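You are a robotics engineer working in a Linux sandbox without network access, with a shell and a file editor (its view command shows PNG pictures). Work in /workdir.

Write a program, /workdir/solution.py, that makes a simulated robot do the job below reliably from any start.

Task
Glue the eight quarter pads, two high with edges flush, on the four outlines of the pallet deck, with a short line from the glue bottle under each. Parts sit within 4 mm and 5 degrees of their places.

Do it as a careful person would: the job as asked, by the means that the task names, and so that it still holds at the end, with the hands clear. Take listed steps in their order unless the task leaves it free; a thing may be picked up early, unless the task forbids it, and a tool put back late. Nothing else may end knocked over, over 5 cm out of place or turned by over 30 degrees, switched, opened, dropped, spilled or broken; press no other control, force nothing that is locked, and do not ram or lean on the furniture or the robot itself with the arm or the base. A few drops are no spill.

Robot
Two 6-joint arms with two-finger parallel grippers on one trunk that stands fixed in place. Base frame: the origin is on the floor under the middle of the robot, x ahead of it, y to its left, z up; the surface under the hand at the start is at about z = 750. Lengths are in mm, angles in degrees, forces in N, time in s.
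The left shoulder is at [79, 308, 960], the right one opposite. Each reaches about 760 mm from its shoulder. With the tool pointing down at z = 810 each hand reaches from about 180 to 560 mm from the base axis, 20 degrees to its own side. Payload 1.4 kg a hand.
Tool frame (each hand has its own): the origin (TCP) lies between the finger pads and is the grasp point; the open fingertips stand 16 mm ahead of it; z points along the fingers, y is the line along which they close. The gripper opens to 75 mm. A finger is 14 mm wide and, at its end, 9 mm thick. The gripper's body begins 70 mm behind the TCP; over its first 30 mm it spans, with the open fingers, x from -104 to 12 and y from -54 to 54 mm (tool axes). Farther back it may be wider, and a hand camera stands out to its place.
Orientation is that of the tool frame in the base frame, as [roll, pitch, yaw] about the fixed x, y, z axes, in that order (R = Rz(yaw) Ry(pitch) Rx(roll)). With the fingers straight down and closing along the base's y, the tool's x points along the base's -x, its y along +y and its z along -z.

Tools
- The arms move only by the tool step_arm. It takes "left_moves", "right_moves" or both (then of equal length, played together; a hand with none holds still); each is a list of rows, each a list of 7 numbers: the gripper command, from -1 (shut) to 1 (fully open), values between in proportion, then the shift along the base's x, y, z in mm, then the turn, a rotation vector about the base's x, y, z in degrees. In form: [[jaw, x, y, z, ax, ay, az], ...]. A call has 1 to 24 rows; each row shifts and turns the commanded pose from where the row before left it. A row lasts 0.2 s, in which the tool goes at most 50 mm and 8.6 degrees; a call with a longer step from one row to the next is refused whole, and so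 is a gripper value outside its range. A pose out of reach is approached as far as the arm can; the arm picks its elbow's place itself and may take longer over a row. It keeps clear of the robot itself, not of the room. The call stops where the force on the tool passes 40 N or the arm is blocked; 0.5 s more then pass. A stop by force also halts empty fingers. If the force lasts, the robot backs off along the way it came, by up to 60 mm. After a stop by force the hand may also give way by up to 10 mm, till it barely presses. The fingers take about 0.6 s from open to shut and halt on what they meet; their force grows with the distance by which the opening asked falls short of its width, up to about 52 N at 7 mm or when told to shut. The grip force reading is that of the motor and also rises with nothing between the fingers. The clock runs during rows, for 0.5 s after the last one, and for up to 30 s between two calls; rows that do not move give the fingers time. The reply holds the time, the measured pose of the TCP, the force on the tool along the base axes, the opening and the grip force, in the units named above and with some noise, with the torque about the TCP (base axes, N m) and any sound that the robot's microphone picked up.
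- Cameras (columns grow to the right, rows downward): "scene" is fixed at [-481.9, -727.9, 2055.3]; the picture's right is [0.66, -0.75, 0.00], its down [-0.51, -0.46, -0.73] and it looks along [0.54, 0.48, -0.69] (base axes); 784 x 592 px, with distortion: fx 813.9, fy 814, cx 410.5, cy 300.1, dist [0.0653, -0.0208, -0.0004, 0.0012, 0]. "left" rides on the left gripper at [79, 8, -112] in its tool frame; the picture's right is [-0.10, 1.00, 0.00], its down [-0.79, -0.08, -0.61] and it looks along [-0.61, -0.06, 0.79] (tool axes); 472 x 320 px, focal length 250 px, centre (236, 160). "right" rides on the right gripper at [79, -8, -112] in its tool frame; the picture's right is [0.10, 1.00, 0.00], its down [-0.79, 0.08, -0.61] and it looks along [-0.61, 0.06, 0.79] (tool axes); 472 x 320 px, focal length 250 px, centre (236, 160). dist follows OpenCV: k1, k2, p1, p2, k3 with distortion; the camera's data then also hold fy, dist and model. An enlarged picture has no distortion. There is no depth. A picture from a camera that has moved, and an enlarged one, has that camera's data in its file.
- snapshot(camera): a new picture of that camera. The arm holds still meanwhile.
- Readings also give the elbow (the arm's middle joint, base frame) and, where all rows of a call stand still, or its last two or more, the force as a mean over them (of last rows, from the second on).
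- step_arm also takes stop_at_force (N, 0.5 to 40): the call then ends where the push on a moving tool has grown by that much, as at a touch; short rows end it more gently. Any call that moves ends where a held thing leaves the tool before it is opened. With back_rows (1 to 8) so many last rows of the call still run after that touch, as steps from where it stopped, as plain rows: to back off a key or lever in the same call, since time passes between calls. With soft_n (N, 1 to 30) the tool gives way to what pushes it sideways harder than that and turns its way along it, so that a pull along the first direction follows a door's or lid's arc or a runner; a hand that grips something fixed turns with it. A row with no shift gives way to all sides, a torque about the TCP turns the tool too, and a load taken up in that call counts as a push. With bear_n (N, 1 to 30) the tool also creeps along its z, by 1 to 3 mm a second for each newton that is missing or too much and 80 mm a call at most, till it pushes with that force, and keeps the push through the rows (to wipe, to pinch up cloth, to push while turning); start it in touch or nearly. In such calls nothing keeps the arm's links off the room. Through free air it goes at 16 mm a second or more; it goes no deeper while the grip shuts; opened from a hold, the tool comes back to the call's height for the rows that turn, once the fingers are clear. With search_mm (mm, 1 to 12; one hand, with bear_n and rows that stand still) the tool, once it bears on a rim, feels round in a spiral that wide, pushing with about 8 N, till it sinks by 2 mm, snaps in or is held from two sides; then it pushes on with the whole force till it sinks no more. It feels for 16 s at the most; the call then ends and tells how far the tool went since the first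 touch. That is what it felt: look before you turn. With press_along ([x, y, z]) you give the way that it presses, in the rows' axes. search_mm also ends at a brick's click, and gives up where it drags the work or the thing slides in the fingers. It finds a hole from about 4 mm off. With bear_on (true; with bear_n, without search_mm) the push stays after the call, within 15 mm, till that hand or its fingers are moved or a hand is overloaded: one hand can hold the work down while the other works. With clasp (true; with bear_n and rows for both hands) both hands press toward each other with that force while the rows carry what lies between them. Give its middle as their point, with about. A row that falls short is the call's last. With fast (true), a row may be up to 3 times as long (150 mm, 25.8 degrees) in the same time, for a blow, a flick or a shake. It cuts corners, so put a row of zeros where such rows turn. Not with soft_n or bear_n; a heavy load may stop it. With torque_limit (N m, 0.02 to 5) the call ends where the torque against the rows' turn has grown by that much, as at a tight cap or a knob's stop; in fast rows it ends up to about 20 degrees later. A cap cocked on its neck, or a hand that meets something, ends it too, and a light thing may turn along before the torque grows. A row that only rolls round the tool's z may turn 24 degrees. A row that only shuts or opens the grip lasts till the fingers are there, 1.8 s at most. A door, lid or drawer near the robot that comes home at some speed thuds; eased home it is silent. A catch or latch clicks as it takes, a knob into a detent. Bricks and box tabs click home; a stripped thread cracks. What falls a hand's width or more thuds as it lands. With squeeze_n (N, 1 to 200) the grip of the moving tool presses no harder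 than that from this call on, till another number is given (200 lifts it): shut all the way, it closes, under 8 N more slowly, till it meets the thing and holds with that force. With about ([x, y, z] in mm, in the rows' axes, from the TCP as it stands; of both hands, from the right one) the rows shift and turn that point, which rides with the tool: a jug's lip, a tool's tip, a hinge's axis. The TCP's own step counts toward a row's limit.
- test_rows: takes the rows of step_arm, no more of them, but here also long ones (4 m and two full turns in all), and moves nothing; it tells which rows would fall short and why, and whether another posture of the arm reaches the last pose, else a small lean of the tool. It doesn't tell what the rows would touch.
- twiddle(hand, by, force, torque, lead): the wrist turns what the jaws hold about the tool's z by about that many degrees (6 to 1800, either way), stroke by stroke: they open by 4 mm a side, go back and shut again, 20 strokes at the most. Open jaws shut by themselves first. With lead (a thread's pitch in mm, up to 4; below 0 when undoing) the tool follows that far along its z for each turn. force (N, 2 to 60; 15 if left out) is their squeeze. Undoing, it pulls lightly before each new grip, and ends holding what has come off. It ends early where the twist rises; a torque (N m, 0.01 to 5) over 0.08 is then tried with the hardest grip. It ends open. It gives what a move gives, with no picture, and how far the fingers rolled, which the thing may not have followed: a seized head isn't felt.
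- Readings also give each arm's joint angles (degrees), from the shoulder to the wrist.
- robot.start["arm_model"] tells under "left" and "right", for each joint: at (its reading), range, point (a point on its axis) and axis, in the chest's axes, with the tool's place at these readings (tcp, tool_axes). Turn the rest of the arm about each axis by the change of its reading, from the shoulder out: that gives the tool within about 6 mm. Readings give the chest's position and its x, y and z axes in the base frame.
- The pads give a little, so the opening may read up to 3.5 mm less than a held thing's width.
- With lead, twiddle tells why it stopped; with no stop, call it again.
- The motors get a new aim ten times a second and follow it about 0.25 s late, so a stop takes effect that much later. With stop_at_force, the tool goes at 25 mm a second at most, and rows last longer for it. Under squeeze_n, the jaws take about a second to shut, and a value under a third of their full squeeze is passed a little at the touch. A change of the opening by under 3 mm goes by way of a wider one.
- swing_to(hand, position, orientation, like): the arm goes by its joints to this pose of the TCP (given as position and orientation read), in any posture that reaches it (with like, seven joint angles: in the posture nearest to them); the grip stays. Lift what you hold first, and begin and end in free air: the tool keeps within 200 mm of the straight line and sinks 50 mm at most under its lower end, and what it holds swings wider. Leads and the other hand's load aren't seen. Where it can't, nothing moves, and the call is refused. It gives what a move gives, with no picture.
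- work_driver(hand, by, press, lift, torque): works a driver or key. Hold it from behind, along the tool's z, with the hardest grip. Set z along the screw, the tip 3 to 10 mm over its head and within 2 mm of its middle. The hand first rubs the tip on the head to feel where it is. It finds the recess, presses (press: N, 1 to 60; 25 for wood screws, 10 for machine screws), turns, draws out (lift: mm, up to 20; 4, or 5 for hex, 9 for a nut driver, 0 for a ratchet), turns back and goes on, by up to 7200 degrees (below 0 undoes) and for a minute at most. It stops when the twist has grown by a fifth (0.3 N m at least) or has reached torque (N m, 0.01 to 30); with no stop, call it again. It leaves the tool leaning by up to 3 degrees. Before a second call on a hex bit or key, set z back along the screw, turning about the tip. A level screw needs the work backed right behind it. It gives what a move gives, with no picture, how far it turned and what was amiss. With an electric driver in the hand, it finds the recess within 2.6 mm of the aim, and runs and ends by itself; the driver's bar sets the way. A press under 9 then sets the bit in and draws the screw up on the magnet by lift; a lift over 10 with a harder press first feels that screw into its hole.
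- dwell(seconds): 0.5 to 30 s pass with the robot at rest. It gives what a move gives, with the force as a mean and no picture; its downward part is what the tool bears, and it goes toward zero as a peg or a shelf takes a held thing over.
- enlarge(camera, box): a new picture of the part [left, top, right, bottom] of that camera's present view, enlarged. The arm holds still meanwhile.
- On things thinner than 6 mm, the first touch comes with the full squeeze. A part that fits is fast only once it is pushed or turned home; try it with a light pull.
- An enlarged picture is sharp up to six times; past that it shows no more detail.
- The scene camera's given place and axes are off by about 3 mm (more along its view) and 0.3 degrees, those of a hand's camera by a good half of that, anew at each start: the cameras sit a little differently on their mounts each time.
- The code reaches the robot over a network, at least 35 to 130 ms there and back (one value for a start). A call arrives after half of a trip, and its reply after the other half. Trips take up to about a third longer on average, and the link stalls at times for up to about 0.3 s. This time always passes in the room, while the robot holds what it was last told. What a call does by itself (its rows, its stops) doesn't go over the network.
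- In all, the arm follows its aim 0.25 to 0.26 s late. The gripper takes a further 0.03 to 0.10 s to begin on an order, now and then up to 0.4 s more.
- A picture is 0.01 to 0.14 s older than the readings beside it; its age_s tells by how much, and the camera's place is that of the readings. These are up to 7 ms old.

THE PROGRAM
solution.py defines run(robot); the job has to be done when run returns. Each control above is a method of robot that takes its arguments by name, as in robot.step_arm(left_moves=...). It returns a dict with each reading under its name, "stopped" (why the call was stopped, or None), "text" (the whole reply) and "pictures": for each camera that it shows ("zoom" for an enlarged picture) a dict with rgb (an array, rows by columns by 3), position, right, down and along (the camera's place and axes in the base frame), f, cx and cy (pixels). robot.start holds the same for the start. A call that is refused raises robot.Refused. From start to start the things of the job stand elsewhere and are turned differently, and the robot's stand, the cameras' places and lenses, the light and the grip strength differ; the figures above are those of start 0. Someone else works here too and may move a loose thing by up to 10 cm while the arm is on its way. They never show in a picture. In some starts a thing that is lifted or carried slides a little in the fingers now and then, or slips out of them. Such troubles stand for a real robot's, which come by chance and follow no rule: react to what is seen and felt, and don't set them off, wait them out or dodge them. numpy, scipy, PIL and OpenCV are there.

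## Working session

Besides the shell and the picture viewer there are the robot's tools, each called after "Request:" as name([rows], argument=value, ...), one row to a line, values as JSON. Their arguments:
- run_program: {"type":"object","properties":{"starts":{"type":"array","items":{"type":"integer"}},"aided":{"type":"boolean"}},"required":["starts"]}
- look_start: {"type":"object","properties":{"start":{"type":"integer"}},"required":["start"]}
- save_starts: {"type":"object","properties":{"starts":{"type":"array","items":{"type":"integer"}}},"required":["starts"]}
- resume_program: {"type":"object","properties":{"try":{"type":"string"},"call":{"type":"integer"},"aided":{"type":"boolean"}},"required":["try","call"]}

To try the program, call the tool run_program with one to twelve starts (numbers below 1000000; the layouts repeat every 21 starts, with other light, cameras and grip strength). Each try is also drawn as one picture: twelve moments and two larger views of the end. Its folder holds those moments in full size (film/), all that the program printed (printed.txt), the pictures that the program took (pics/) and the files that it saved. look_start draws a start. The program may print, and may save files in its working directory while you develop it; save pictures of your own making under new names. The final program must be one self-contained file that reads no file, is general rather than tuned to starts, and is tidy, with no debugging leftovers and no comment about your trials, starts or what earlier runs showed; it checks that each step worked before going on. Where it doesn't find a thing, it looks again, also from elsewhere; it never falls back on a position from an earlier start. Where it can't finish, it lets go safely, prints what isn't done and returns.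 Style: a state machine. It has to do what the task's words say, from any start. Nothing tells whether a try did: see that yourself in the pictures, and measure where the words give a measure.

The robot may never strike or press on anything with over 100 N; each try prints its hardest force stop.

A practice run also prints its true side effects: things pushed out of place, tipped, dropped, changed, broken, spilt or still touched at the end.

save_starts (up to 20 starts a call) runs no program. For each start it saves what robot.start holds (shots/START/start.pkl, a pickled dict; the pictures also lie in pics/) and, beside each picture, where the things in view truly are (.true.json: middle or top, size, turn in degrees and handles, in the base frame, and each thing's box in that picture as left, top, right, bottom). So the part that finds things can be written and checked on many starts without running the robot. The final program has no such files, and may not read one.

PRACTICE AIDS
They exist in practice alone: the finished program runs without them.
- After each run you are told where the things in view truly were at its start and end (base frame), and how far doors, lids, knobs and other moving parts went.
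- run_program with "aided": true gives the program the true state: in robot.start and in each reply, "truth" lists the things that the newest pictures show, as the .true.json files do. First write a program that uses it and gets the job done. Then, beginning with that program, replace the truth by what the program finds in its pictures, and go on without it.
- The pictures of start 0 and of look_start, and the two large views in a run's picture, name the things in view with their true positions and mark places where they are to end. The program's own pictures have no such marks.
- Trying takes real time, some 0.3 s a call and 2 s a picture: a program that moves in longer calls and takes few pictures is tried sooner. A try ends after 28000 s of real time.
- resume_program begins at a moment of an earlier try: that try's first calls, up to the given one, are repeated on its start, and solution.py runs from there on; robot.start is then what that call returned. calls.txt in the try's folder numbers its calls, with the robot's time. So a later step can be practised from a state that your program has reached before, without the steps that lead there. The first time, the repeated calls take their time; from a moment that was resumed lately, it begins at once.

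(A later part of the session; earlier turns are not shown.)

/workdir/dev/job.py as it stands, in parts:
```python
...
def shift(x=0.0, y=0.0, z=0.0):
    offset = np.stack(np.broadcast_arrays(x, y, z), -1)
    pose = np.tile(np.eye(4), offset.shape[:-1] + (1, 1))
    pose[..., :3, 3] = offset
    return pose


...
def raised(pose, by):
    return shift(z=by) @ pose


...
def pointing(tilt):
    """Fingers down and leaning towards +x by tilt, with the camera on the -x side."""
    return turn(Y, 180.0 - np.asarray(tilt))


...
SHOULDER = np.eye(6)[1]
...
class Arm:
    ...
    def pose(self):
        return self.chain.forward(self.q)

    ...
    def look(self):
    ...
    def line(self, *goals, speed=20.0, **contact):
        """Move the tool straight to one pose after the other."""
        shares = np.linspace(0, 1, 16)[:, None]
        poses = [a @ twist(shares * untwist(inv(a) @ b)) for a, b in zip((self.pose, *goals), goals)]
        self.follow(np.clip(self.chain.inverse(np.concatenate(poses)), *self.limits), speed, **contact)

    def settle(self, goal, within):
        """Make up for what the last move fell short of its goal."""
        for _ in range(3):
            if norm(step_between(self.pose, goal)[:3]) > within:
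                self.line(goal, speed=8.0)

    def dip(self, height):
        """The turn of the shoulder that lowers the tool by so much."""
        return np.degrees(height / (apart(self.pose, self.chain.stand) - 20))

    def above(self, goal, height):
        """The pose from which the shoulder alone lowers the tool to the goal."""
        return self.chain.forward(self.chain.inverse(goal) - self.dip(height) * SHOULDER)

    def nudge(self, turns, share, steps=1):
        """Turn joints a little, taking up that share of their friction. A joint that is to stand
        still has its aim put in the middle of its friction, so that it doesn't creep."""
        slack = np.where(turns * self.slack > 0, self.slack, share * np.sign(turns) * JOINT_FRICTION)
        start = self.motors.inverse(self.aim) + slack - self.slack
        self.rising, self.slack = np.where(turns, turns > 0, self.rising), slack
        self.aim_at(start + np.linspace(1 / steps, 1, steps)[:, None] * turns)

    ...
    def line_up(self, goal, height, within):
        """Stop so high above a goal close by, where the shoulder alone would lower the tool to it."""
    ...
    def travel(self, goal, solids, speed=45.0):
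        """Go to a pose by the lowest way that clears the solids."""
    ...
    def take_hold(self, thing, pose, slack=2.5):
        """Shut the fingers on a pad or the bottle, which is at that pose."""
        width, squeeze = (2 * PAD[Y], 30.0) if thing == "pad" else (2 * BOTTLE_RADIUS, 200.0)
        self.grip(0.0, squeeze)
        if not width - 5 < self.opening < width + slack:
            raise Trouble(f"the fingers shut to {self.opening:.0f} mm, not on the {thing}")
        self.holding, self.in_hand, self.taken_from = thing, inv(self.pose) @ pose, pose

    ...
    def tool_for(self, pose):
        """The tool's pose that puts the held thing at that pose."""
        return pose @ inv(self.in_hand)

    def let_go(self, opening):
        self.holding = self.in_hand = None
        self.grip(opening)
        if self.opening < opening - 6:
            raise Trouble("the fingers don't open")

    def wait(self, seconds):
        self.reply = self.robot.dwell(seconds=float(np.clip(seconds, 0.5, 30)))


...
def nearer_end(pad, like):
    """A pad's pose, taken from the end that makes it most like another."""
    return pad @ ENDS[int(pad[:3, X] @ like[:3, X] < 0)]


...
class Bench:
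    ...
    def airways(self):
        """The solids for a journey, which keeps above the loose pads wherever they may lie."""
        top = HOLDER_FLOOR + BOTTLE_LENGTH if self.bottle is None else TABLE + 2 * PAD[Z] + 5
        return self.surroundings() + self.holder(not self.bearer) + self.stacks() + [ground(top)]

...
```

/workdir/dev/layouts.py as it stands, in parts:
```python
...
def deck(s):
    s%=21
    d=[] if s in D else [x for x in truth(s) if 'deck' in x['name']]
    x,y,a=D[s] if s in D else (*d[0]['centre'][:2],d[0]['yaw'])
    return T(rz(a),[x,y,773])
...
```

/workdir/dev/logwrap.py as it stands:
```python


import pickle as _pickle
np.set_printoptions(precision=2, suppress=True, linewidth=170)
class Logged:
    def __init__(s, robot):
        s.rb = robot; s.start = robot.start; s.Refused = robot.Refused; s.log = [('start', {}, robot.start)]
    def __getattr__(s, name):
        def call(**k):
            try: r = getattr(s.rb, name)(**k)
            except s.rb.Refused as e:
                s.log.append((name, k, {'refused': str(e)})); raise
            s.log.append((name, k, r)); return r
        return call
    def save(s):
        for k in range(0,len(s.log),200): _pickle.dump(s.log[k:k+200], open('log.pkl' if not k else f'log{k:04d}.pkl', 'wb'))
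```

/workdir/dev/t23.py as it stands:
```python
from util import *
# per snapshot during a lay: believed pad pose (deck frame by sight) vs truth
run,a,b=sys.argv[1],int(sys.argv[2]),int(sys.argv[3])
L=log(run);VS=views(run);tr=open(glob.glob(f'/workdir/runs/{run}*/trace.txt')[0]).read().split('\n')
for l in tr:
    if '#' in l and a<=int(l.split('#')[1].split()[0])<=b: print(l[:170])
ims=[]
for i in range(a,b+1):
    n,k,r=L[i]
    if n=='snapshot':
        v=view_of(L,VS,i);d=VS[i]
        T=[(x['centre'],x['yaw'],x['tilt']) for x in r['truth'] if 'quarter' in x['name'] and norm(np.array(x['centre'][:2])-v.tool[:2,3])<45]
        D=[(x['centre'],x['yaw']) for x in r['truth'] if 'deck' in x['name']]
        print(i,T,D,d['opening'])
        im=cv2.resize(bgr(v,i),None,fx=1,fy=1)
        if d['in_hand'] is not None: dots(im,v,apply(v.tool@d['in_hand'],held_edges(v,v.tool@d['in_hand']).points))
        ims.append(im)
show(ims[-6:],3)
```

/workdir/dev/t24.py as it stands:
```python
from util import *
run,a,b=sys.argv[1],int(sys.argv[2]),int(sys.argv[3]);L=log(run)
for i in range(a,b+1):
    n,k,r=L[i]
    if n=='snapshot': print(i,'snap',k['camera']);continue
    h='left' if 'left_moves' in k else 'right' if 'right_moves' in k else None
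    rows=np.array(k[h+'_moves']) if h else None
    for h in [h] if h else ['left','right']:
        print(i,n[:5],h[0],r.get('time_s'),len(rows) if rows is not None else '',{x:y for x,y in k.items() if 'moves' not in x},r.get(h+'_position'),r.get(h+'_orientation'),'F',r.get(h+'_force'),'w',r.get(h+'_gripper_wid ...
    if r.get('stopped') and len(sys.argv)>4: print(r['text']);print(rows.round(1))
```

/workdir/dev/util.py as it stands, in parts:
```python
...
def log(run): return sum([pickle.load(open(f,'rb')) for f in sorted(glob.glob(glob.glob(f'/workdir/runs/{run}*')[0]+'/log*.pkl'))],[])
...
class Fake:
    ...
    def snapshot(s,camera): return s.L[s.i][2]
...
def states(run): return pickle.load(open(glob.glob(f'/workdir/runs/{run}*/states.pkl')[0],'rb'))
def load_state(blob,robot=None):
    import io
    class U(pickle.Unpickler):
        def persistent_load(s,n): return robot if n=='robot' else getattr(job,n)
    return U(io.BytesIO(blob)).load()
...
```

```bash
cd /workdir/dev; cat > f5.py <<'E'
from util import *
for run,h in [('028_start54','right'),('028_start53','left'),('027_start22','right'),('028_start47','left')]:
    L=log(run);rows=np.vstack([k[h+'_moves'] for n,k,r in L[:110] if n=='step_arm' and h+'_moves' in k])[:,1:]
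    print(run,len(rows),[(np.round(rows,d)-rows).sum(0)[:3].round(1) for d in (0,1,2)],(np.trunc(rows*10)/10-rows).sum(0)[:3].round(1))
L=log('028_start54')
for i in (61,62,63,64): print(np.array(L[i][1]['right_moves'])[:,1:].round(2)[[0,1,2,3,4,-2,-1]]);print(L[i][2]['text'][:900])
E
python f5.py
```

```text
028_start54 568 [array([ 9.2, -2. , -1.6]), array([ 4.6,  0.2, -0.3]), array([-0.1, -0.1,  0.1])] [ 3.6  7.9 -5.9]
028_start53 627 [array([  3.5, -14.5,  12.4]), array([ 3.5,  0.5, -3. ]), array([ 0. ,  0.1, -0.1])] [ 6.4 -9.2  0.3]
027_start22 563 [array([10.3,  8.9, -8.6]), array([-2.6, -0.4,  2.8]), array([-0.1, -0. , -0.1])] [ 9.6  8.  -8.1]
028_start47 592 [array([7.6, 6.1, 9.7]), array([-0.8, -0.5, -3.2]), array([ 0. ,  0. , -0.2])] [3.  2.1 3.1]
[[ 0.06  0.37  1.68  0.28 -0.25 -0.03]
 [ 6.76 -6.07 -7.5  -0.19  0.14 -0.69]
 [ 0.3  -0.01 -7.5  -0.19  0.14  0.05]
 [ 0.21 -0.01 -5.35 -0.13  0.1   0.04]
 [ 0.11 -0.   -2.68 -0.07  0.05  0.02]
 [ 0.11 -0.   -2.68 -0.07  0.05  0.02]
 [ 0.    0.    0.    0.    0.    0.  ]]
time_s: 141.3
left_position: [179.3, 507.6, 1016.4]
left_orientation: [179.6, 17.5, -117.2]
left_force: [0.6, 0.9, 0.6]
left_moment: [0.04, -0.03, -0.01]
left_gripper_width: 74.8
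left_grip_force: 0.0
left_joint angles: [-59.8, -13.0, 0.0, 107.3, 68.3, 91.3, 2.9]
left_elbow: [38.0, 268.1, 1216.2]
right_position: [528.4, 194.8, 885.9]
right_orientation: [-175.8, 61.2, -124.7]
right_force: [-0.8, -2.0, -0.1]
right_moment: [-0.02, 0.05, -0.02]
right_gripper_width: 40.8
right_grip_force: 53.4
right_joint angles: [45.8, 58.9, 0.0, 57.9, 2.0, 85.9, -4.6]
right_elbow: [228.0, -123.2, 1098.9]
right joints allow a turn about the tool's z of: [120.0, -110.0]
chest position: [0.2, -0.0, 960.1]
chest axes: [[1.0, 0.0, 0.0], [0.0, 1.0, 0.0], [0.0, 0.0, 1.0]]
[[-10.73 -10.99 -33.06  -3.93   3.81  -0.06]
 [-10.73 -10.99 -33.06  -3.93   3.81  -0.06]
 [ -0.05   0.13  -2.14   0.03   0.     0.06]
 [ -0.05   0.13  -2.14   0.03   0.     0.06]
 [ -0.05   0.13  -2.14   0.03   0.     0.06]
 [ -0.02  -1.6    0.07   0.01   0.    -0.  ]
 [ -0.04  -1.61   0.07   0.01   0.    -0.  ]]
time_s: 146.7
left_position: [179.3, 507.5, 1016.3]
left_orientation: [179.6, 17.5, -117.2]
left_force: [0.8, 1.4, -0.1]
left_moment: [0.03, -0.01, -0.03]
left_gripper_width: 74.8
left_grip_force: 0.0
left_joint angles: [-59.7, -13.0, 0.0, 107.3, 68.3, 91.3, 2.9]
left_elbow: [38.0, 268.1, 1216.2]
right_position: [526.2, 177.6, 879.2]
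right_orientation: [-177.6, 62.3, -124.8]
right_force: [2.8, 5.3, 2.6]
right_moment: [0.18, -0.01, -0.02]
right_gripper_width: 40.8
right_grip_force: 53.9
right_joint angles: [44.2, 55.3, 0.0, 67.0, -4.4, 82.7, -5.1]
right_elbow: [228.5, -136.3, 1112.4]
right joints allow a turn about the tool's z of: [120.0, -110.0]
chest position: [0.1, -0.0, 960.1]
chest axes: [[1.0, 0.0, 0.0001], [0.0, 1.0, 0.0], [-0.0001, 0.0, 1.0]]
[[-0.03 -1.63  0.07  0.01  0.   -0.  ]
 [-0.03 -1.65  0.07  0.01  0.   -0.  ]
 [-0.04 -1.66  0.07  0.01  0.   -0.  ]
 [-0.03 -1.69  0.08  0.01  0.   -0.  ]
 [-0.04 -1.7   0.07  0.01  0.   -0.  ]
 [-0.02 -0.7   0.03  0.01  0.   -0.  ]
 [ 0.    0.    0.    0.    0.    0.  ]]
time_s: 151.3
left_position: [179.3, 507.4, 1016.2]
left_orientation: [179.6, 17.4, -117.2]
left_force: [1.2, 1.4, 0.5]
left_moment: [0.01, 0.01, -0.01]
left_gripper_width: 74.8
left_grip_force: 0.1
left_joint angles: [-59.8, -13.0, 0.0, 107.4, 68.3, 91.3, 2.9]
left_elbow: [38.0, 268.1, 1216.2]
right_position: [526.6, 144.9, 878.6]
right_orientation: [-177.5, 62.3, -124.6]
right_force: [3.0, 4.3, 2.7]
right_moment: [0.12, 0.02, -0.06]
right_gripper_width: 40.8
right_grip_force: 53.9
right_joint angles: [41.6, 50.1, 0.0, 76.9, -8.9, 80.3, -6.4]
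right_elbow: [224.3, -152.9, 1125.6]
right joints allow a turn about the tool's z of: [120.0, -110.0]
chest position: [0.1, -0.0, 960.1]
chest axes: [[1.0, 0.0, 0.0001], [0.0, 1.0, 0.0], [-0.0001, 0.0, 1.0]]
[[11.33 13.92 35.05  4.04 -4.03  0.41]
 [11.33 13.92 35.05  4.04 -4.03  0.41]
 [ 0.63 -2.79  6.49 -0.35 -0.04 -0.4 ]
 [ 0.62 -2.79  6.49 -0.35 -0.04 -0.4 ]
 [ 0.44 -2.    4.63 -0.25 -0.03 -0.29]
 [ 0.22 -1.    2.32 -0.13 -0.02 -0.14]
 [ 0.    0.    0.    0.    0.    0.  ]]
time_s: 153.2
left_position: [179.2, 507.3, 1016.2]
left_orientation: [179.6, 17.4, -117.2]
left_force: [1.3, 1.0, -0.3]
left_moment: [0.05, -0.02, -0.01]
left_gripper_width: 74.8
left_grip_force: 0.0
left_joint angles: [-59.8, -13.0, 0.0, 107.4, 68.3, 91.3, 2.9]
left_elbow: [38.0, 268.1, 1216.2]
right_position: [532.5, 135.8, 898.2]
right_orientation: [-176.1, 61.5, -124.5]
right_force: [-0.1, 0.1, -3.4]
right_moment: [0.07, -0.01, 0.03]
right_gripper_width: 40.8
right_grip_force: 53.9
right_joint angles: [40.9, 48.1, 0.0, 75.3, -4.5, 81.1, -7.0]
right_elbow: [224.3, -157.0, 1134.8]
right joints allow a turn about the tool's z of: [120.0, -110.0]
chest position: [0.2, -0.0, 960.1]
chest axes: [[1.0, 0.0, 0.0], [0.0, 1.0, 0.0], [0.0, 0.0, 1.0]]
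```

```bash
cd /workdir/dev; cat ../runs/028_start46/trace.txt | cut -c1-140 | grep -v "glue " | awk -F'#' '{split($2,a," "); if (a[1]>=140) print}' | grep -v "sight.*err \[" | head -70; python t24.py 028_start46 150 160 v | cut -c1-220 | grep -v "^left_\|^right_\|^chest"
```

```text
 282.2 #145 laid 1 [-0.11 -0.42 15.    0.    0.   -0.08]
 282.2 #145 == check_pad left
 282.2 #146   sight [ 0.2  0.6  0.2  0.  -0.3 -0.1] 136 153 err 
 282.2 #146 == pick left [ 86. 495.] t-10 b-20 r0 y-0 -> 2 36
 297.4 #154 == gauge_pad left
 297.4 #155   hand [-0.62 -0.52 -0.99  0.07  0.01  0.21] 52.2 (62, 66)
 297.4 #155 == lay left
 306.2 #157 !! trouble the left arm was stopped: stopped in row 8 (left hand): the held thing left the tool; the commanded pose is now the m
 306.2 #157 == recover left
 311.4 #160 == pick left [214. 756.] t10 b-0 r0 y-0 -> 3 8
 322.9 #167 == gauge_pad left
 322.9 #168   hand [-1.36 -0.27 -0.17  0.27  0.65 -0.12] 52.1 (73, 92)
 322.9 #168 == lay left
 329.6 #172   SLID 2.0
 331.6 #173 == gauge_pad left
 335.2 #175   hand [-0.28 -0.29  6.15  0.27  1.27 -0.1 ] 52.0 (77, 92)
 335.2 #175 == lay left
 364.7 #194 laid 3 [-0.87 -0.75 15.    0.    0.    0.28]
 364.7 #194 == check_pad left
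 364.7 #195   sight [-0.1  0.7  0.7 -0.1 -0.2  0.1] 90 112 err 
 364.7 #195 == survey left
 390.5 #205 pads [(477, 600, 7), (434, 124, 4), (645, 303, 4), (639, 435, 4)] bottle [505.36 474.06]
 390.5 #205 == survey left
 425.7 #217 pads [(477, 600, 8), (435, 124, 5), (646, 302, 5), (639, 435, 5)] bottle [505.36 474.06]
 425.7 #217 == survey left
 466.9 #230 pads [(477, 601, 10), (434, 123, 7), (646, 302, 7), (639, 435, 5)] bottle [505.36 474.06]
 466.9 #230 == pull left [477. 601.] 0.0 [-80.   0.   0.] 70.0 -32
 487.5 #235   close None 27 31
 499.2 #240 pulled [432. 600. 765.   0.   0.  93.] True
 499.2 #240 == pull left [639. 435.] 0.0 [-20.  35.   0.] 30.0 -23
 512.4 #244   close [ 0.15  0.43 -1.73 -0.02 -0.   -0.08] 42 42
 525.3 #250 pulled [633. 448. 765.   0.   0. -29.] True
 525.3 #250 == pull left [633. 448.] 0.0 [-12.  22.   0.] 15.0 -14
 532.2 #254   close [-0.46 -1.09  0.11 -0.    0.02  0.04] 51 52
 546.6 #263 pulled [629. 453. 766.   0.  -0. -28.] True
 546.6 #263 == pull left [629. 453.] 0.0 [-12.  22.   0.] 15.0 -13
 558.6 #270   close [-0.27  0.1  -0.46  0.02  0.   -0.26] 42 42
 574.5 #279 pulled [626. 461. 765.   0.  -0. -27.] True
 574.5 #279 == take_bottle left
 587.9 #286   hand [ 2.46 -0.33 -0.62  0.12  0.39 -0.07] 40.6 (36, 37)
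 587.9 #286 == draw_lines left
 590.5 #288   hand [ 2.29 -0.4  -0.33  0.04  0.38 -0.01] 40.6 (35, 37)
 608.7 #297   hand [ 2.37 -0.36 -0.37 -0.08  0.58  0.09] 40.6 (34, 37)
 622.4 #303   hand [ 2.39 -0.29 -0.54 -0.22  0.23  0.21] 40.6 (35, 37)
 638.4 #310 == return_bottle left
 641.1 #312   hand [ 2.46 -0.36 -0.64  0.03  0.32 -0.  ] 40.6 (36, 37)
 648.3 #317   hand [ 2.45 -0.36 -0.5   0.09  0.66 -0.05] 40.6 (37, 37)
 654.4 #322   sight [-0.4  0.8  0.6 -0.  -0.  -0.3] 127 128 err 
 657.0 #324   sight [-1.9  1.2  0.  -0.  -0.1  0.1] 183 198 err 
 659.7 #326   sight [ 0.   1.2  0.5  0.1 -0.2  0. ] 209 248 err 
 659.7 #326 == pick left [434. 123.] t-0 b-0 r0 y-0 -> 0 2
 672.4 #334 == gauge_pad left
 672.4 #335   hand [-0.17 -0.33 -1.63 -0.28 -0.63 -0.04] 52.0 (72, 92)
 672.4 #335 == lay left
 679.8 #338   sight None 46 134 err 
 681.2 #340   sight None 45 134 err 
 682.6 #342   sight None 55 134 err 
 684.0 #343 !! trouble the deck isn't where it was
 684.0 #343 == recover left
 687.2 #345 == set_down left
 698.5 #352 == pick left [191. 604.] t-0 b-0 r0 y-0 -> 0 2
 708.0 #359 == gauge_pad left
 708.0 #360   hand [-0.04 -0.48  0.06 -0.1   0.23  0.21] 52.3 (92, 92)
 708.0 #360 == lay left
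 712.4 #362   SLID 2.0
 713.7 #363 == gauge_pad left
 717.4 #365   hand [ 0.03 -0.46  5.73 -0.04  0.15  0.12] 51.8 (88, 92)
 717.4 #365 == lay left
 747.9 #385 laid 0 [ 0.12  0.28 45.    0.    0.   -0.3 ]
 747.9 #385 == check_pad left
150 step_ l 291.5 5 {} [78.2, 515.3, 808.5] [178.8, -9.2, -93.9] F [-1.4, 0.2, 1.4] w 68.0 0.1  
151 snap left
152 step_ l 293.7 7 {} [76.0, 516.2, 776.8] [179.0, -9.1, -93.7] F [-0.2, -0.1, 1.3] w 68.0 0.0  
153 step_ l 295.5 2 {'squeeze_n': 30.0} [76.7, 515.6, 775.8] [179.3, -9.1, -93.9] F [1.5, -1.3, 2.2] w 52.2 27.0  
154 step_ l 297.4 6 {} [80.5, 515.5, 833.1] [179.5, -9.0, -94.2] F [-0.6, -0.6, -1.5] w 52.2 27.9  
155 snap left
156 step_ l 303.5 24 {} [223.3, 427.4, 1015.1] [179.1, -9.2, 138.9] F [3.1, 1.0, 2.3] w 52.2 26.7  
157 step_ l 306.2 8 {} [224.2, 421.0, 840.0] [-178.7, -10.8, 130.5] F [-0.9, 0.2, -0.8] w 17.8 0.1 stopped in row 8 (left hand): the held thing left the tool;  
time_s: 306.2
left joints allow a turn about the tool's z of: [50.0, -200.0]
stopped in row 8 (left hand): the held thing left the tool; the commanded pose is now the measured one
[[ -1.    1.2  -6.2 -28.1  -0.3   1.3  -4.9]
 [ -1.    3.5  -3.4 -35.   -0.4   1.6  -3.4]
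 [ -1.   -2.    2.2 -30.2  -0.    0.    0.7]
 [ -1.   -0.4   0.1 -29.   -0.    0.    0. ]
 [ -1.   -0.3   0.1 -27.8  -0.    0.    0. ]
 [ -1.   -0.3   0.1 -19.1  -0.    0.    0. ]
 [ -1.   -0.3  -0.   -9.4  -0.    0.    0. ]
 [ -1.    0.    0.    0.    0.    0.    0. ]]
158 dwell l 307.4  {'seconds': 0.5} [224.5, 421.1, 840.0] [-178.7, -10.7, 130.5] F [-1.0, 0.1, 0.1] w 0.0 2.1  
158 dwell r 307.4  {'seconds': 0.5} [184.1, -515.8, 1021.4] [-179.8, 20.8, 120.0] F [0.3, 0.2, 0.2] w 75.2 0.0  
159 step_ l 308.8 2 {'squeeze_n': 25.0} [224.6, 421.1, 840.0] [-178.7, -10.7, 130.5] F [-0.9, 0.6, 0.6] w 67.7 0.1  
160 step_ l 311.4 10 {} [226.7, 420.5, 903.2] [-179.0, -10.7, 130.7] F [-0.6, 0.3, -1.0] w 67.7 0.0  
```

View /workdir/runs/028_start46/film.png

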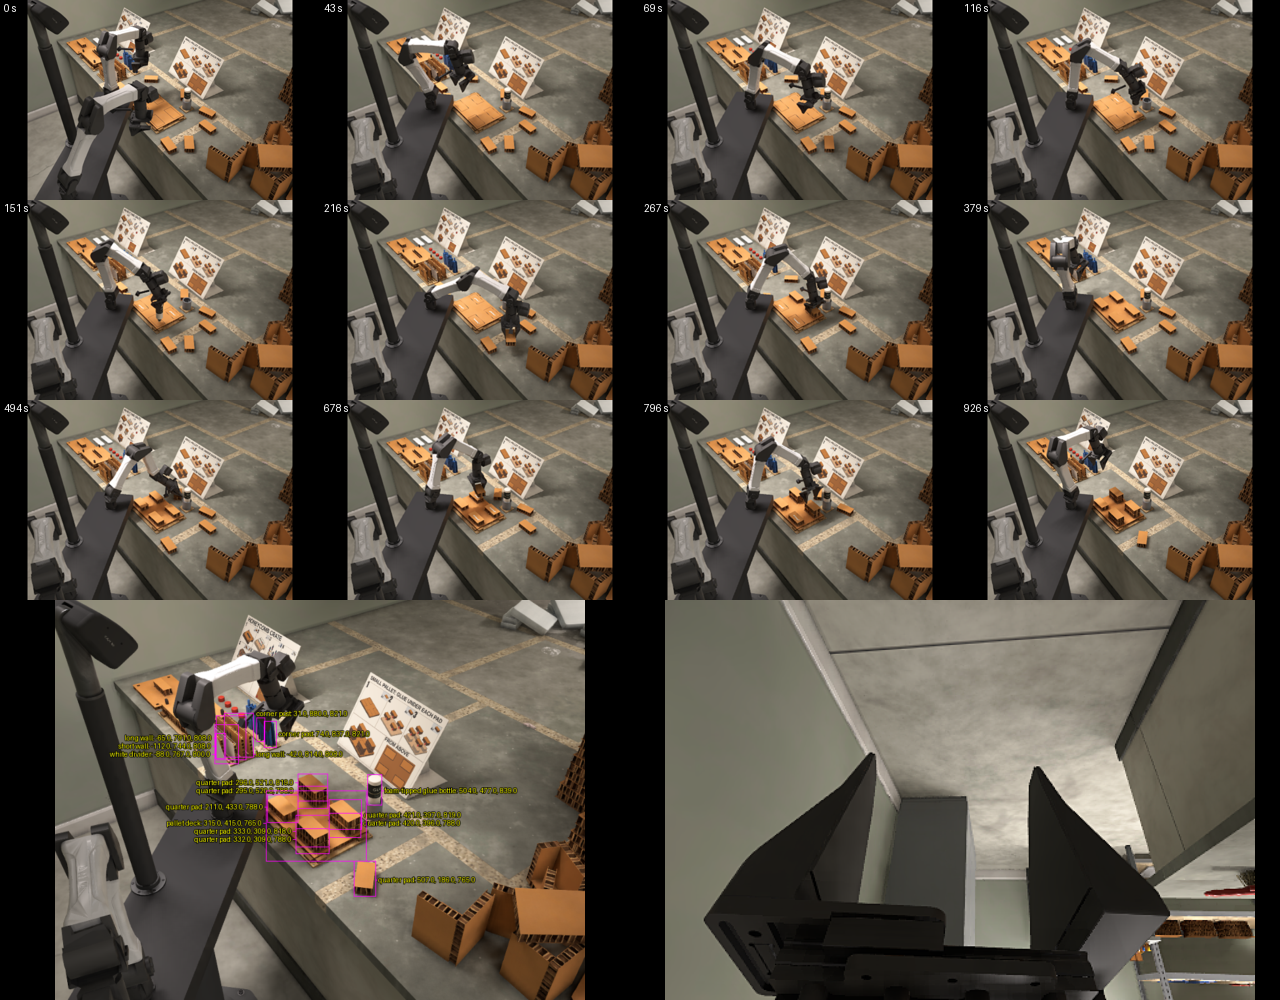

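```bash
cd /workdir/dev; cat ../runs/028_start45/trace.txt | cut -c1-140 | grep -v "glue \|sight" | awk -F'#' '{split($2,a," "); if (a[1]>=40) print}' | head -90; grep -n "left the tool" ../runs/028_start45/trace.txt | head -2
```

```text
 143.4 #55 pads [(528, -126, 4), (650, 190, 4), (428, -184, 3), (690, -148, 3), (371, 452, 2), (656, 485, 2), (497, 480, 3), (337, -216, 2)]
 143.4 #55 == take_bottle left
 163.0 #63   hand [ 0.07  0.02 -0.79  0.23 -0.51  0.2 ] 40.7 (38, 38)
 163.0 #63 == draw_lines left
 166.4 #65   hand [ 1.84  0.1   0.66 -0.01 -0.52  0.48] 40.7 (37, 38)
 181.6 #71   hand [ 4.75 -0.02  3.12  0.32  0.27  0.08] 40.7 (40, 40)
 197.7 #78   hand [ 4.81 -0.06  3.17  0.24  0.65  0.18] 40.7 (37, 40)
 214.7 #86   hand [ 4.74  0.03  3.14 -0.04  0.31  0.53] 40.7 (38, 41)
 230.8 #93 == return_bottle left
 234.7 #95   hand [ 4.74 -0.01  3.09  0.36  0.25  0.04] 40.7 (40, 40)
 242.2 #100   hand [4.81 0.02 3.12 0.18 0.64 0.26] 40.7 (36, 40)
 255.7 #111 == pick left [656. 485.] t35 b24 r0 y-0 -> 0 41
 272.2 #122 == gauge_pad left
 272.2 #123   hand [ 0.79  0.06  0.07 -0.21 -0.32 -0.07] 52.1 (89, 92)
 272.2 #123 == lay left
 308.1 #147   short 0.0 4.0 row 1: the arm can't take that pose from this posture
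 311.0 #149 laid 0 [ 1.23 -0.54 15.    0.    0.    0.12]
 311.0 #149 == check_pad left
 311.0 #150 == pick right [ 528. -126.] t35 b12 r0 y-0 -> 1 35
 333.1 #160 == gauge_pad right
 333.1 #161   hand [-2.29  0.37 -1.84  0.19  0.08  0.2 ] 52.2 (81, 92)
 333.1 #161 == lay right
 360.4 #180   short 0.0 3.0 row 1: the arm can't take that pose from this posture
 363.1 #182 laid 1 [ 0.   -0.46 15.    0.    0.   -0.26]
 363.1 #182 == check_pad right
 363.1 #183 == pick left [371. 452.] t-0 b-0 r0 y-0 -> 2 3
 382.8 #192 == gauge_pad left
 382.8 #193   hand [-1.78 -0.1  -0.62 -0.14  0.44  0.05] 52.3 (91, 92)
 382.8 #193 == lay left
 410.5 #211 laid 2 [ 0.18 -0.38 15.    0.    0.    0.09]
 410.5 #211 == check_pad left
 410.5 #212 == pick right [ 428. -184.] t10 b-0 r0 y-0 -> 3 7
 423.9 #216 == pick right [ 337. -216.] t10 b-0 r0 y-0 -> 3 6
 434.9 #223 == gauge_pad right
 434.9 #224   hand [-0.65  0.36  0.58 -0.14  0.19  0.12] 52.5 (90, 92)
 434.9 #224 == lay right
 462.8 #242 laid 3 [ 0.41  0.22 15.    0.    0.   -0.24]
 462.8 #242 == check_pad right
 462.8 #243 == survey right
 508.1 #257 pads [(651, 190, 7), (690, -148, 6), (497, 480, 4), (450, -254, 2)] bottle [633.03  26.84]
 508.1 #257 == pull right [ 690. -148.] 0.0 [-94.  34.   0.] 90.0 -23
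 530.7 #261   close [-1.26 -1.7   0.25  0.01  0.    0.22] 54 54
 546.2 #268 pulled [ 626. -126.  766.   -0.    0.   78.] True
 546.2 #268 == pick right [ 626. -126.] t36 b-0 r-15 y0 -> [ 377. -131.] 81
 558.1 #275 == set_down right
 572.1 #283 == take_bottle right
 593.6 #290   hand [ 1.08  0.24 -0.31  0.36 -0.23  0.12] 40.4 (35, 39)
 593.6 #290 == pull left [651. 190.] 0.0 [-23.   9.   0.] 15.0 -20
 614.3 #297   close [-0.83 -0.36 -0.25  0.04 -0.13  0.03] 59 59
 625.7 #303 pulled [631. 195. 767.  -0.  -0.  65.] True
 625.7 #303 == pick left [631. 195.] t28 b-0 r-15 y0 -> [579. 343.] 88
 637.7 #311 !! trouble the fingers don't get down beside the pad
 637.7 #311 == recover left
 642.6 #314 == pull left [633. 197.] 0.0 [-12. -22.   0.] 15.0 -6
 655.7 #320   close None 27 28
 664.9 #325 pulled [629. 188. 766.  -0.  -0.  65.] True
 664.9 #325 == pick left [629. 188.] t0 b12 r15 y-0 -> [404. 394.] 113
 681.8 #335 == set_down left
 698.1 #343 == return_bottle right
 703.9 #344 !! trouble the right arm was stopped: stopped in row 24 (right hand): the held thing left the tool; the commanded pose is now th
 703.9 #344 == recover right
 706.4 #346 == take_bottle left
 717.0 #349 !! trouble the bottle isn't where it was
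 717.0 #349 == recover left
 721.0 #352 == survey left
 742.5 #365 pads [(496, 479, 8), (448, -254, 4), (372, -139, 4), (412, 402, 4)] bottle False
 742.5 #365 == survey right
 772.2 #378 pads [(496, 479, 12), (451, -255, 6), (375, -140, 7), (412, 402, 8)] bottle False
 772.2 #378 == survey left
 802.6 #391 pads [(497, 481, 17), (451, -255, 8), (375, -140, 9), (414, 403, 12)] bottle False
93: 703.9 #344 !! trouble the right arm was stopped: stopped in row 24 (right hand): the held thing left the tool; the commanded pose is now the measured one
```

View /workdir/runs/028_start45/film.png

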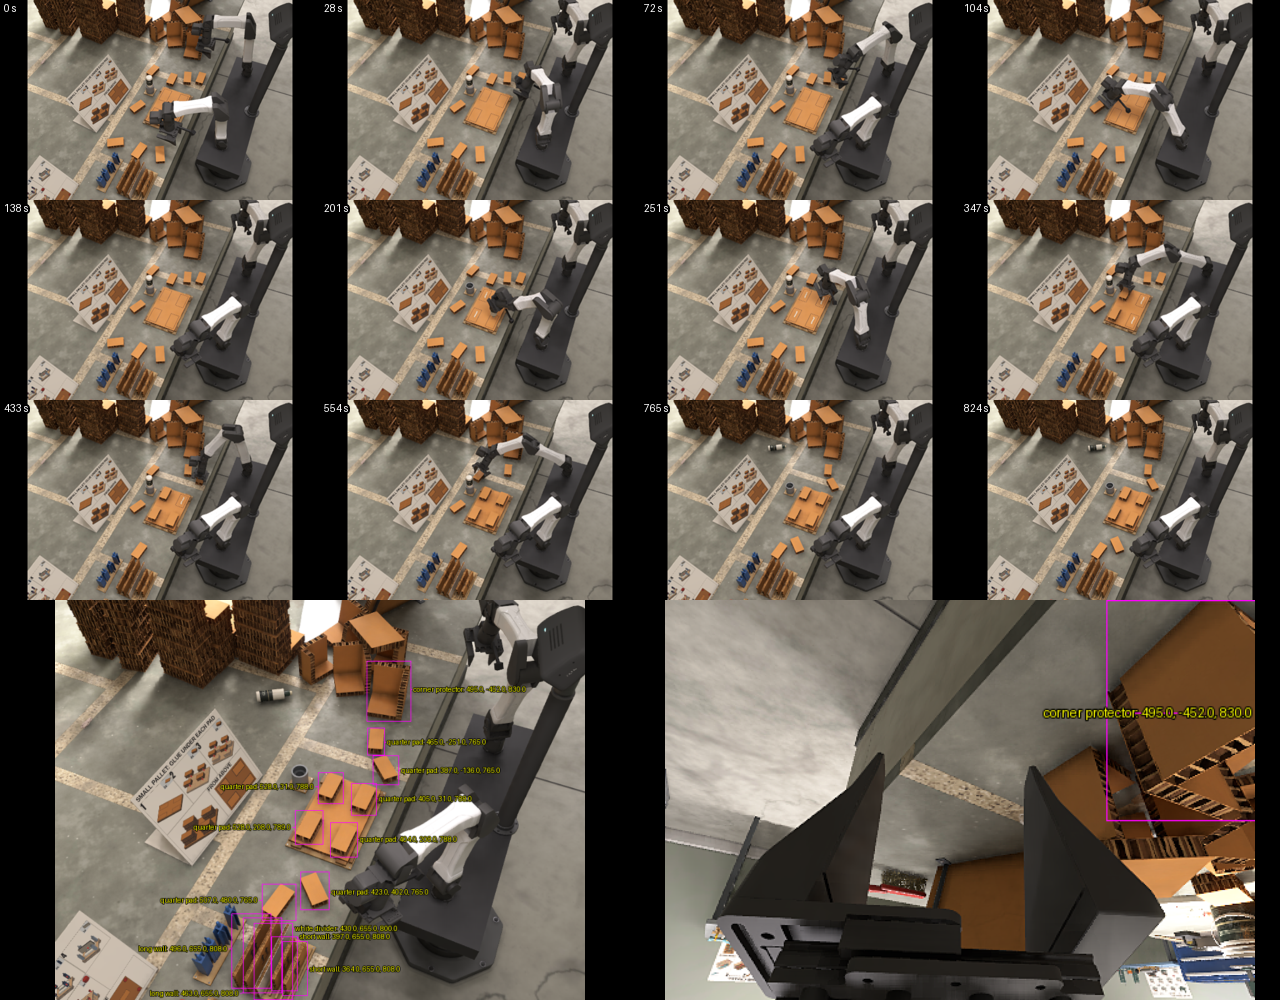

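```bash
cd /workdir/dev; python t24.py 028_start45 343 345 v | cut -c1-220 | grep -v "^left_\|^right_\|^chest"; grep -h "SLID\|left the\|left the fingers" ../runs/028_start*/trace.txt | wc -l; for s in 43 44 45 46 47 48 50 51 52 53 54 55; do echo $s $(grep -h "SLID\|held thing\|sit right" ../runs/028_start$s/trace.txt | awk '{print $1, $3, $4}' | tr '\n' ';'); done; ls ../runs/028_start45/film; cat resume.py; cat build.sh
```

```text
343 step_ l 698.1 18 {} [191.9, 526.3, 1021.9] [-179.5, 21.8, -120.7] F [0.7, 2.0, 1.9] w 75.0 0.1  
344 step_ r 703.9 24 {} [648.0, 32.7, 975.8] [175.6, 66.4, -153.0] F [-0.3, 0.2, 0.9] w 0.1 39.8 stopped in row 24 (right hand): the held thing left the tool ['thud']
time_s: 703.9
right joints allow a turn about the tool's z of: [110.0, -120.0]
heard: thud
stopped in row 24 (right hand): the held thing left the tool; the commanded pose is now the measured one
[[ -1.    2.5   0.5  14.3   1.3   0.6  -0. ]
 [ -1.   26.2  -3.5  19.7  -1.2  -1.1   5.1]
 [ -1.   44.5  -9.4  13.9  -3.   -2.3   5.9]
 [ -1.   43.8   0.4   6.   -2.   -1.9   5.7]
 [ -1.   43.9   6.8   0.1  -1.7  -2.    5.6]
 [ -1.   42.6  12.6  -0.7  -1.5  -2.    5.3]
 [ -1.   40.6  17.9  -1.3  -1.3  -2.1   5.1]
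 [ -1.   38.1  22.7  -1.9  -1.   -2.1   4.9]
 [ -1.   35.2  26.9  -2.4  -0.8  -2.1   4.8]
 [ -1.   32.   30.6  -2.9  -0.6  -2.1   4.6]
 [ -1.   28.5  33.8  -3.3  -0.5  -2.1   4.5]
 [ -1.   24.9  36.5  -3.7  -0.3  -2.    4.4]
 [ -1.   21.1  38.7  -4.   -0.2  -2.    4.3]
 [ -1.   17.3  40.5  -4.3  -0.   -2.    4.2]
 [ -1.   13.4  41.9  -4.6   0.1  -1.9   4.1]
 [ -1.    9.5  42.9  -4.9   0.2  -1.9   4. ]
 [ -1.    5.7  43.5  -5.1   0.4  -1.8   3.9]
 [ -1.    1.9  43.7  -5.9   0.5  -1.7   3.8]
 [ -1.   -3.8  41.5 -20.3   0.2  -0.6   3.7]
 [ -1.   -5.   41.8 -12.4   0.6  -1.5   3.6]
 [ -1.   -8.3  41.2 -12.8   0.7  -1.5   3.5]
 [ -1.   -2.9  11.3 -18.1   0.2  -0.4   1. ]
 [ -1.   -0.    0.1 -12.3   0.    0.   -0. ]
 [ -1.    0.    0.    0.    0.    0.    0. ]]
345 dwell l 705.0  {'seconds': 0.5} [192.1, 526.3, 1021.6] [-179.6, 21.8, -120.7] F [-0.6, -0.3, 0.3] w 75.0 0.1  
345 dwell r 705.0  {'seconds': 0.5} [648.0, 32.7, 975.8] [175.6, 66.4, -153.0] F [0.0, -1.2, 0.6] w 0.1 39.9  
17
43
44
45 703.9 !! trouble;
46 209.5 SLID 2.0;306.2 !! trouble;329.6 SLID 2.0;712.4 SLID 2.0;
47 907.5 SLID 2.0;
48 298.5 SLID 2.0;714.3 SLID 2.0;721.1 SLID 2.0;
50 245.5 SLID 2.0;269.4 SLID 4.0;737.4 !! trouble;771.2 !! trouble;
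51
52
53
54
55 352.5 SLID 2.0;370.7 SLID 2.0;660.4 SLID 2.0;724.2 SLID 2.0;847.5 SLID 2.0;856.6 SLID 2.0;
00_0s.png
01_28s.png
02_72s.png
03_104s.png
04_138s.png
05_201s.png
06_251s.png
07_347s.png
08_433s.png
09_554s.png
10_765s.png
11_824s.png
"resume.py RUN CALL [extra.py]: solution.py = job + wrapper, going on from the state saved at that call"
import sys,glob,pickle,base64,zlib,os
run,n=sys.argv[1],int(sys.argv[2])
d=glob.glob(f'/workdir/runs/{run}*/states.pkl')[0];name,blob=pickle.load(open(d,'rb'))[n]
os.system('/workdir/dev/build.sh x_run.py')
with open('/workdir/solution.py','a') as f:
    f.write(f'\n_RESUME=({n},{(os.environ.get("STATE") or name)!r},{base64.b64encode(zlib.compress(blob))!r})\n')
    for e in sys.argv[3:]: f.write(open(e).read())
print(os.path.basename(os.path.dirname(d)),n,name)
#!/bin/bash
# build.sh: job.py from the parts; build.sh X.py: solution.py = job + dev wrapper X; build.sh final: pure
cd /workdir; cat src/[0-9]*.py > dev/job.py
if [ "$1" = final ]; then cp dev/job.py solution.py
elif [ -n "$1" ]; then cat dev/job.py dev/logwrap.py dev/$1 > solution.py; fi
```

```bash
cd /workdir/dev; cat logwrap.py; cat > e_bond.py <<'E'

def _truth(job,t):
    v=job.arm.robot.snapshot(camera='scene')
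    print(t,round(job.now,1),[(x['name'][:11],np.round(x.get('middle',x.get('top')),1).tolist(),x.get('turn')) for x in v.get('truth',[]) if 'deck' in x['name'] or ('quarter' in x['name'] and x.get('middle',[0,0,0])[2]>775)],job.arm.reply['left_force'])
def main(job):
    arm=job.arm;b=job.bench;spot=b.spots[2]
    _truth(job,'start')
    arm.wait(25)
    goal=raised(b.deck@spot.place,15.0)
    goal=nearer_end(goal,arm.pose@inv(shift(20,0,6)@pointing(-10)))
    grip=shift(20,0,6)@pointing(-10)
    arm.line(raised(goal@grip,35));arm.settle(raised(goal@grip,35),2);arm.look()
    arm.line(goal@grip,speed=10);arm.take_hold('pad',goal,6);_truth(job,'gripped')
    arm.line(raised(arm.pose,12.0),speed=5);_truth(job,'lifted');arm.look()
    arm.line(goal@grip,speed=5);_truth(job,'lowered')
    for f in (5,10,20,28):
        way=goal[:3,1]
        arm.line(goal@grip,speed=5,push=f*way+[0,0,-4]);arm.wait(1);_truth(job,f'push {f}')
    arm.line(goal@grip,speed=5);arm.let_go(68);arm.line(raised(arm.pose,50));_truth(job,'end')
E
python -c "
from util import *
print(sorted(k for k in states('028_start46') if 150<k<170));J=load_state(states('028_start46')[160][1]);print((J.bench.deck@J.bench.spots[2].place)[:3,3])"; python resume.py 028_start46 160 e_bond.py; ls ../shots | head -3; cat ../shots/$(ls ../shots | head -1)/pics/*scene.true.json | head -c 900
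```

```text
import pickle as _pickle
np.set_printoptions(precision=2, suppress=True, linewidth=170)
class Logged:
    def __init__(s, robot):
        s.rb = robot; s.start = robot.start; s.Refused = robot.Refused; s.log = [('start', {}, robot.start)]
    def __getattr__(s, name):
        def call(**k):
            try: r = getattr(s.rb, name)(**k)
            except s.rb.Refused as e:
                s.log.append((name, k, {'refused': str(e)})); raise
            s.log.append((name, k, r)); return r
        return call
    def save(s):
        for k in range(0,len(s.log),200): _pickle.dump(s.log[k:k+200], open('log.pkl' if not k else f'log{k:04d}.pkl', 'wb'))
[154, 155, 157, 160, 167, 168]
[208.69 429.01 773.  ]
028_start46 160 pick
0
1
10
{"time_s": 0.0, "things": [{"name": "quarter pad", "centre": [353.0, -152.0, 765.0], "size": [100.0, 53.0, 30.0], "yaw": 53.0, "tilt": 0, "foot_top_z": [750.0, 780.0], "box": [467, 402, 492, 446]}, {"name": "quarter pad", "centre": [382.0, 396.0, 765.0], "size": [100.0, 53.0, 30.0], "yaw": -126.0, "tilt": 0, "foot_top_z": [750.0, 780.0], "box": [281, 267, 309, 307]}, {"name": "quarter pad", "centre": [452.0, -242.0, 765.0], "size": [100.0, 53.0, 30.0], "yaw": 92.0, "tilt": 0, "foot_top_z": [750.0, 780.0], "box": [510, 390, 568, 441]}, {"name": "quarter pad", "centre": [637.0, 153.0, 765.0], "size": [100.0, 53.0, 30.0], "yaw": 180.0, "tilt": 0, "foot_top_z": [750.0, 780.0], "box": [423, 259, 467, 299]}, {"name": "quarter pad", "centre": [550.0, -166.0, 765.0], "size": [100.0, 53.0, 30.0], "yaw": -70.0, "tilt": 0, "foot_top_z": [750.0, 780.0], "box": [509, 357, 563, 388]}, {"name": "quarte
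```

```bash
cd /workdir/dev; python - <<'E'
s=open('e_bond.py').read()
s=s.replace("""[(x['name'][:11],np.round(x.get('middle',x.get('top')),1).tolist(),x.get('turn')) for x in v.get('truth',[]) if 'deck' in x['name'] or ('quarter' in x['name'] and x.get('middle',[0,0,0])[2]>775)]""",
"""[(x['name'][:11],x['centre'],x['yaw'],x['tilt']) for x in (lambda t:t['things'] if isinstance(t,dict) else t)(v.get('truth',[])) if 'deck' in x['name'] or ('quarter' in x['name'] and x['centre'][2]>775 and x['centre'][0]<260)]""")
open('e_bond.py','w').write(s)
E
grep -n "truth" t6.py t23.py | head -5; python resume.py 028_start46 160 e_bond.py
```

```text
t6.py:1:# per lay: measured error vs truth (aided runs)
t6.py:4:def truths(L,name):
t6.py:5:    return [(i,[x for x in r['truth'] if name in x['name']]) for i,(n,k,r) in enumerate(L) if n in('snapshot',) and 'truth' in r]
t6.py:8:    dk=[(i,t[0]) for i,t in truths(L,'deck') if t];P=truths(L,'quarter')
t23.py:2:# per snapshot during a lay: believed pad pose (deck frame by sight) vs truth
028_start46 160 pick
```

Request:
resume_program(try="028_start46", call=160, aided=true)

```text
start 46: the program ran to its end; ended at 373 s after 29 calls; force stops 0; side effects: none; picture: runs/029_start46/film.png
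truly, at the start (base frame, mm): quarter pad middle [646.0, 306.0, 765.0], turned 137.0 degrees; quarter pad middle [23.0, 619.0, 765.0], turned -43.0 degrees; quarter pad middle [547.0, 155.0, 765.0], turned -82.0 degrees; quarter pad middle [88.0, 496.0, 765.0], turned -90.0 degrees; quarter pad middle [434.0, 128.0, 765.0], turned -52.0 degrees; quarter pad middle [215.0, 758.0, 765.0], turned 5.0 degrees; quarter pad middle [640.0, 438.0, 765.0], turned -29.0 degrees; quarter pad middle [478.0, 603.0, 765.0], turned 97.0 degrees; pallet deck middle [315.0, 414.0, 765.0], turned -45.0 degrees; corner post middle [74.0, 837.0, 821.0], turned -135.0 degrees; foam-tipped glue bottle middle [506.0, 477.0, 839.0], turned -45.0 degrees; long wall middle [-65.0, 791.0, 808.0], turned -45.0 degrees; long wall middle [-42.0, 814.0, 808.0], turned -45.0 degrees; white divider middle [-88.0, 767.0, 800.0], turned -45.0 degrees; short wall middle [-135.0, 721.0, 808.0], turned -45.0 degrees; corner post middle [31.0, 880.0, 821.0], turned 135.0 degrees
truly, at the end (base frame, mm): quarter pad middle [646.0, 306.0, 765.0], turned 137.0 degrees; quarter pad middle [428.0, 384.0, 800.0], turned 130.0 degrees; quarter pad middle [317.0, 521.0, 800.0], turned -50.0 degrees; quarter pad middle [225.0, 442.0, 799.0], turned 130.0 degrees; quarter pad middle [434.0, 128.0, 765.0], turned -52.0 degrees; quarter pad middle [640.0, 438.0, 765.0], turned -29.0 degrees; quarter pad middle [478.0, 603.0, 765.0], turned 97.0 degrees; pallet deck middle [327.0, 414.0, 776.0], turned -51.0 degrees; foam-tipped glue bottle middle [506.0, 478.0, 839.0], turned -44.0 degrees; corner post middle [74.0, 837.0, 821.0], turned -135.0 degrees
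start 311.4 [('quarter pad', [211.0, 433.0, 788.0], 136.0, 0), ('pallet deck', [315.0, 415.0, 765.0], -45.0, 0)] [-0.6, 0.3, -1.0]
gripped 341.9 [('quarter pad', [209.0, 431.0, 788.0], 136.0, 0), ('pallet deck', [314.0, 413.0, 765.0], -45.0, 0)] [0.4, -0.2, 1.8]
lifted 343.9 [('quarter pad', [209.0, 431.0, 801.0], 136.0, 0), ('pallet deck', [313.0, 414.0, 778.0], -45.0, 0)] [0.5, -1.5, -1.1]
lowered 346.0 [('quarter pad', [208.0, 431.0, 799.0], 136.0, 0), ('pallet deck', [312.0, 413.0, 776.0], -45.0, 0)] [-2.3, -1.7, 14.2]
push 5 349.5 [('quarter pad', [208.0, 432.0, 799.0], 136.0, 0), ('pallet deck', [312.0, 414.0, 776.0], -45.0, 0)] [-4.1, -6.5, 19.2]
push 10 352.9 [('quarter pad', [245.0, 461.0, 794.0], 131.0, 8), ('pallet deck', [349.0, 436.0, 781.0], -50.0, 8)] [-3.4, 0.6, 1.8]
push 20 358.1 [('pallet deck', [372.0, 443.0, 794.0], -53.0, 14)] [-6.6, -2.5, -3.7]
push 28 364.6 [('pallet deck', [378.0, 443.0, 802.0], -59.0, 16)] [-15.8, -6.3, -0.2]
end 373.2 [('quarter pad', [225.0, 442.0, 799.0], 130.0, 0), ('pallet deck', [327.0, 414.0, 776.0], -51.0, 0)] [-0.3, 1.2, -1.9]
cpu 2 time 373
```

```bash
cd /workdir/dev; grep -n "== lay" ../runs/028_start43/trace.txt | head -3; cat > e_bond2.py <<'E'

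def _truth(job,t):
    v=job.arm.robot.snapshot(camera=job.arm.hand);T=v['truth'];p=job.arm.pose[:3,3]
    print(t,round(job.now,1),[(x['name'][:11],x['centre'],x['tilt']) for x in T if 'deck' in x['name'] or ('quarter' in x['name'] and norm(x['centre']-p)<40)],job.arm.reply[job.arm.hand+'_force'])
    return [x['centre'][2] for x in T if 'deck' in x['name']][0]
def main(job):
    arm=job.arm;b=job.bench;goal=arm.tool_for(b.deck@job.task.goal)
    arm.travel(raised(goal,45),b.airways());arm.line(arm.above(goal,9),speed=12);arm.line_up(goal,9,1.2);_truth(job,'hover')
    for T in (0,1,2,3,4,5,6,8,10):
        arm.nudge(arm.dip(12)*SHOULDER,1.0,2);_truth(job,'down')
        if T: arm.wait(T)
        t=job.now;arm.nudge(-arm.dip(12)*SHOULDER,1.0,2)
        if _truth(job,f'up after {T} (from {t})')>766: break
E
python resume.py 028_start43 $(grep "== lay" ../runs/028_start43/trace.txt | head -1 | sed 's/.*#\([0-9]*\).*/\1/') e_bond2.py
```

```text
28: 237.1 #111 == lay left
39: 281.9 #138 == lay right
50: 326.7 #168 == lay left
028_start43 111 lay
```

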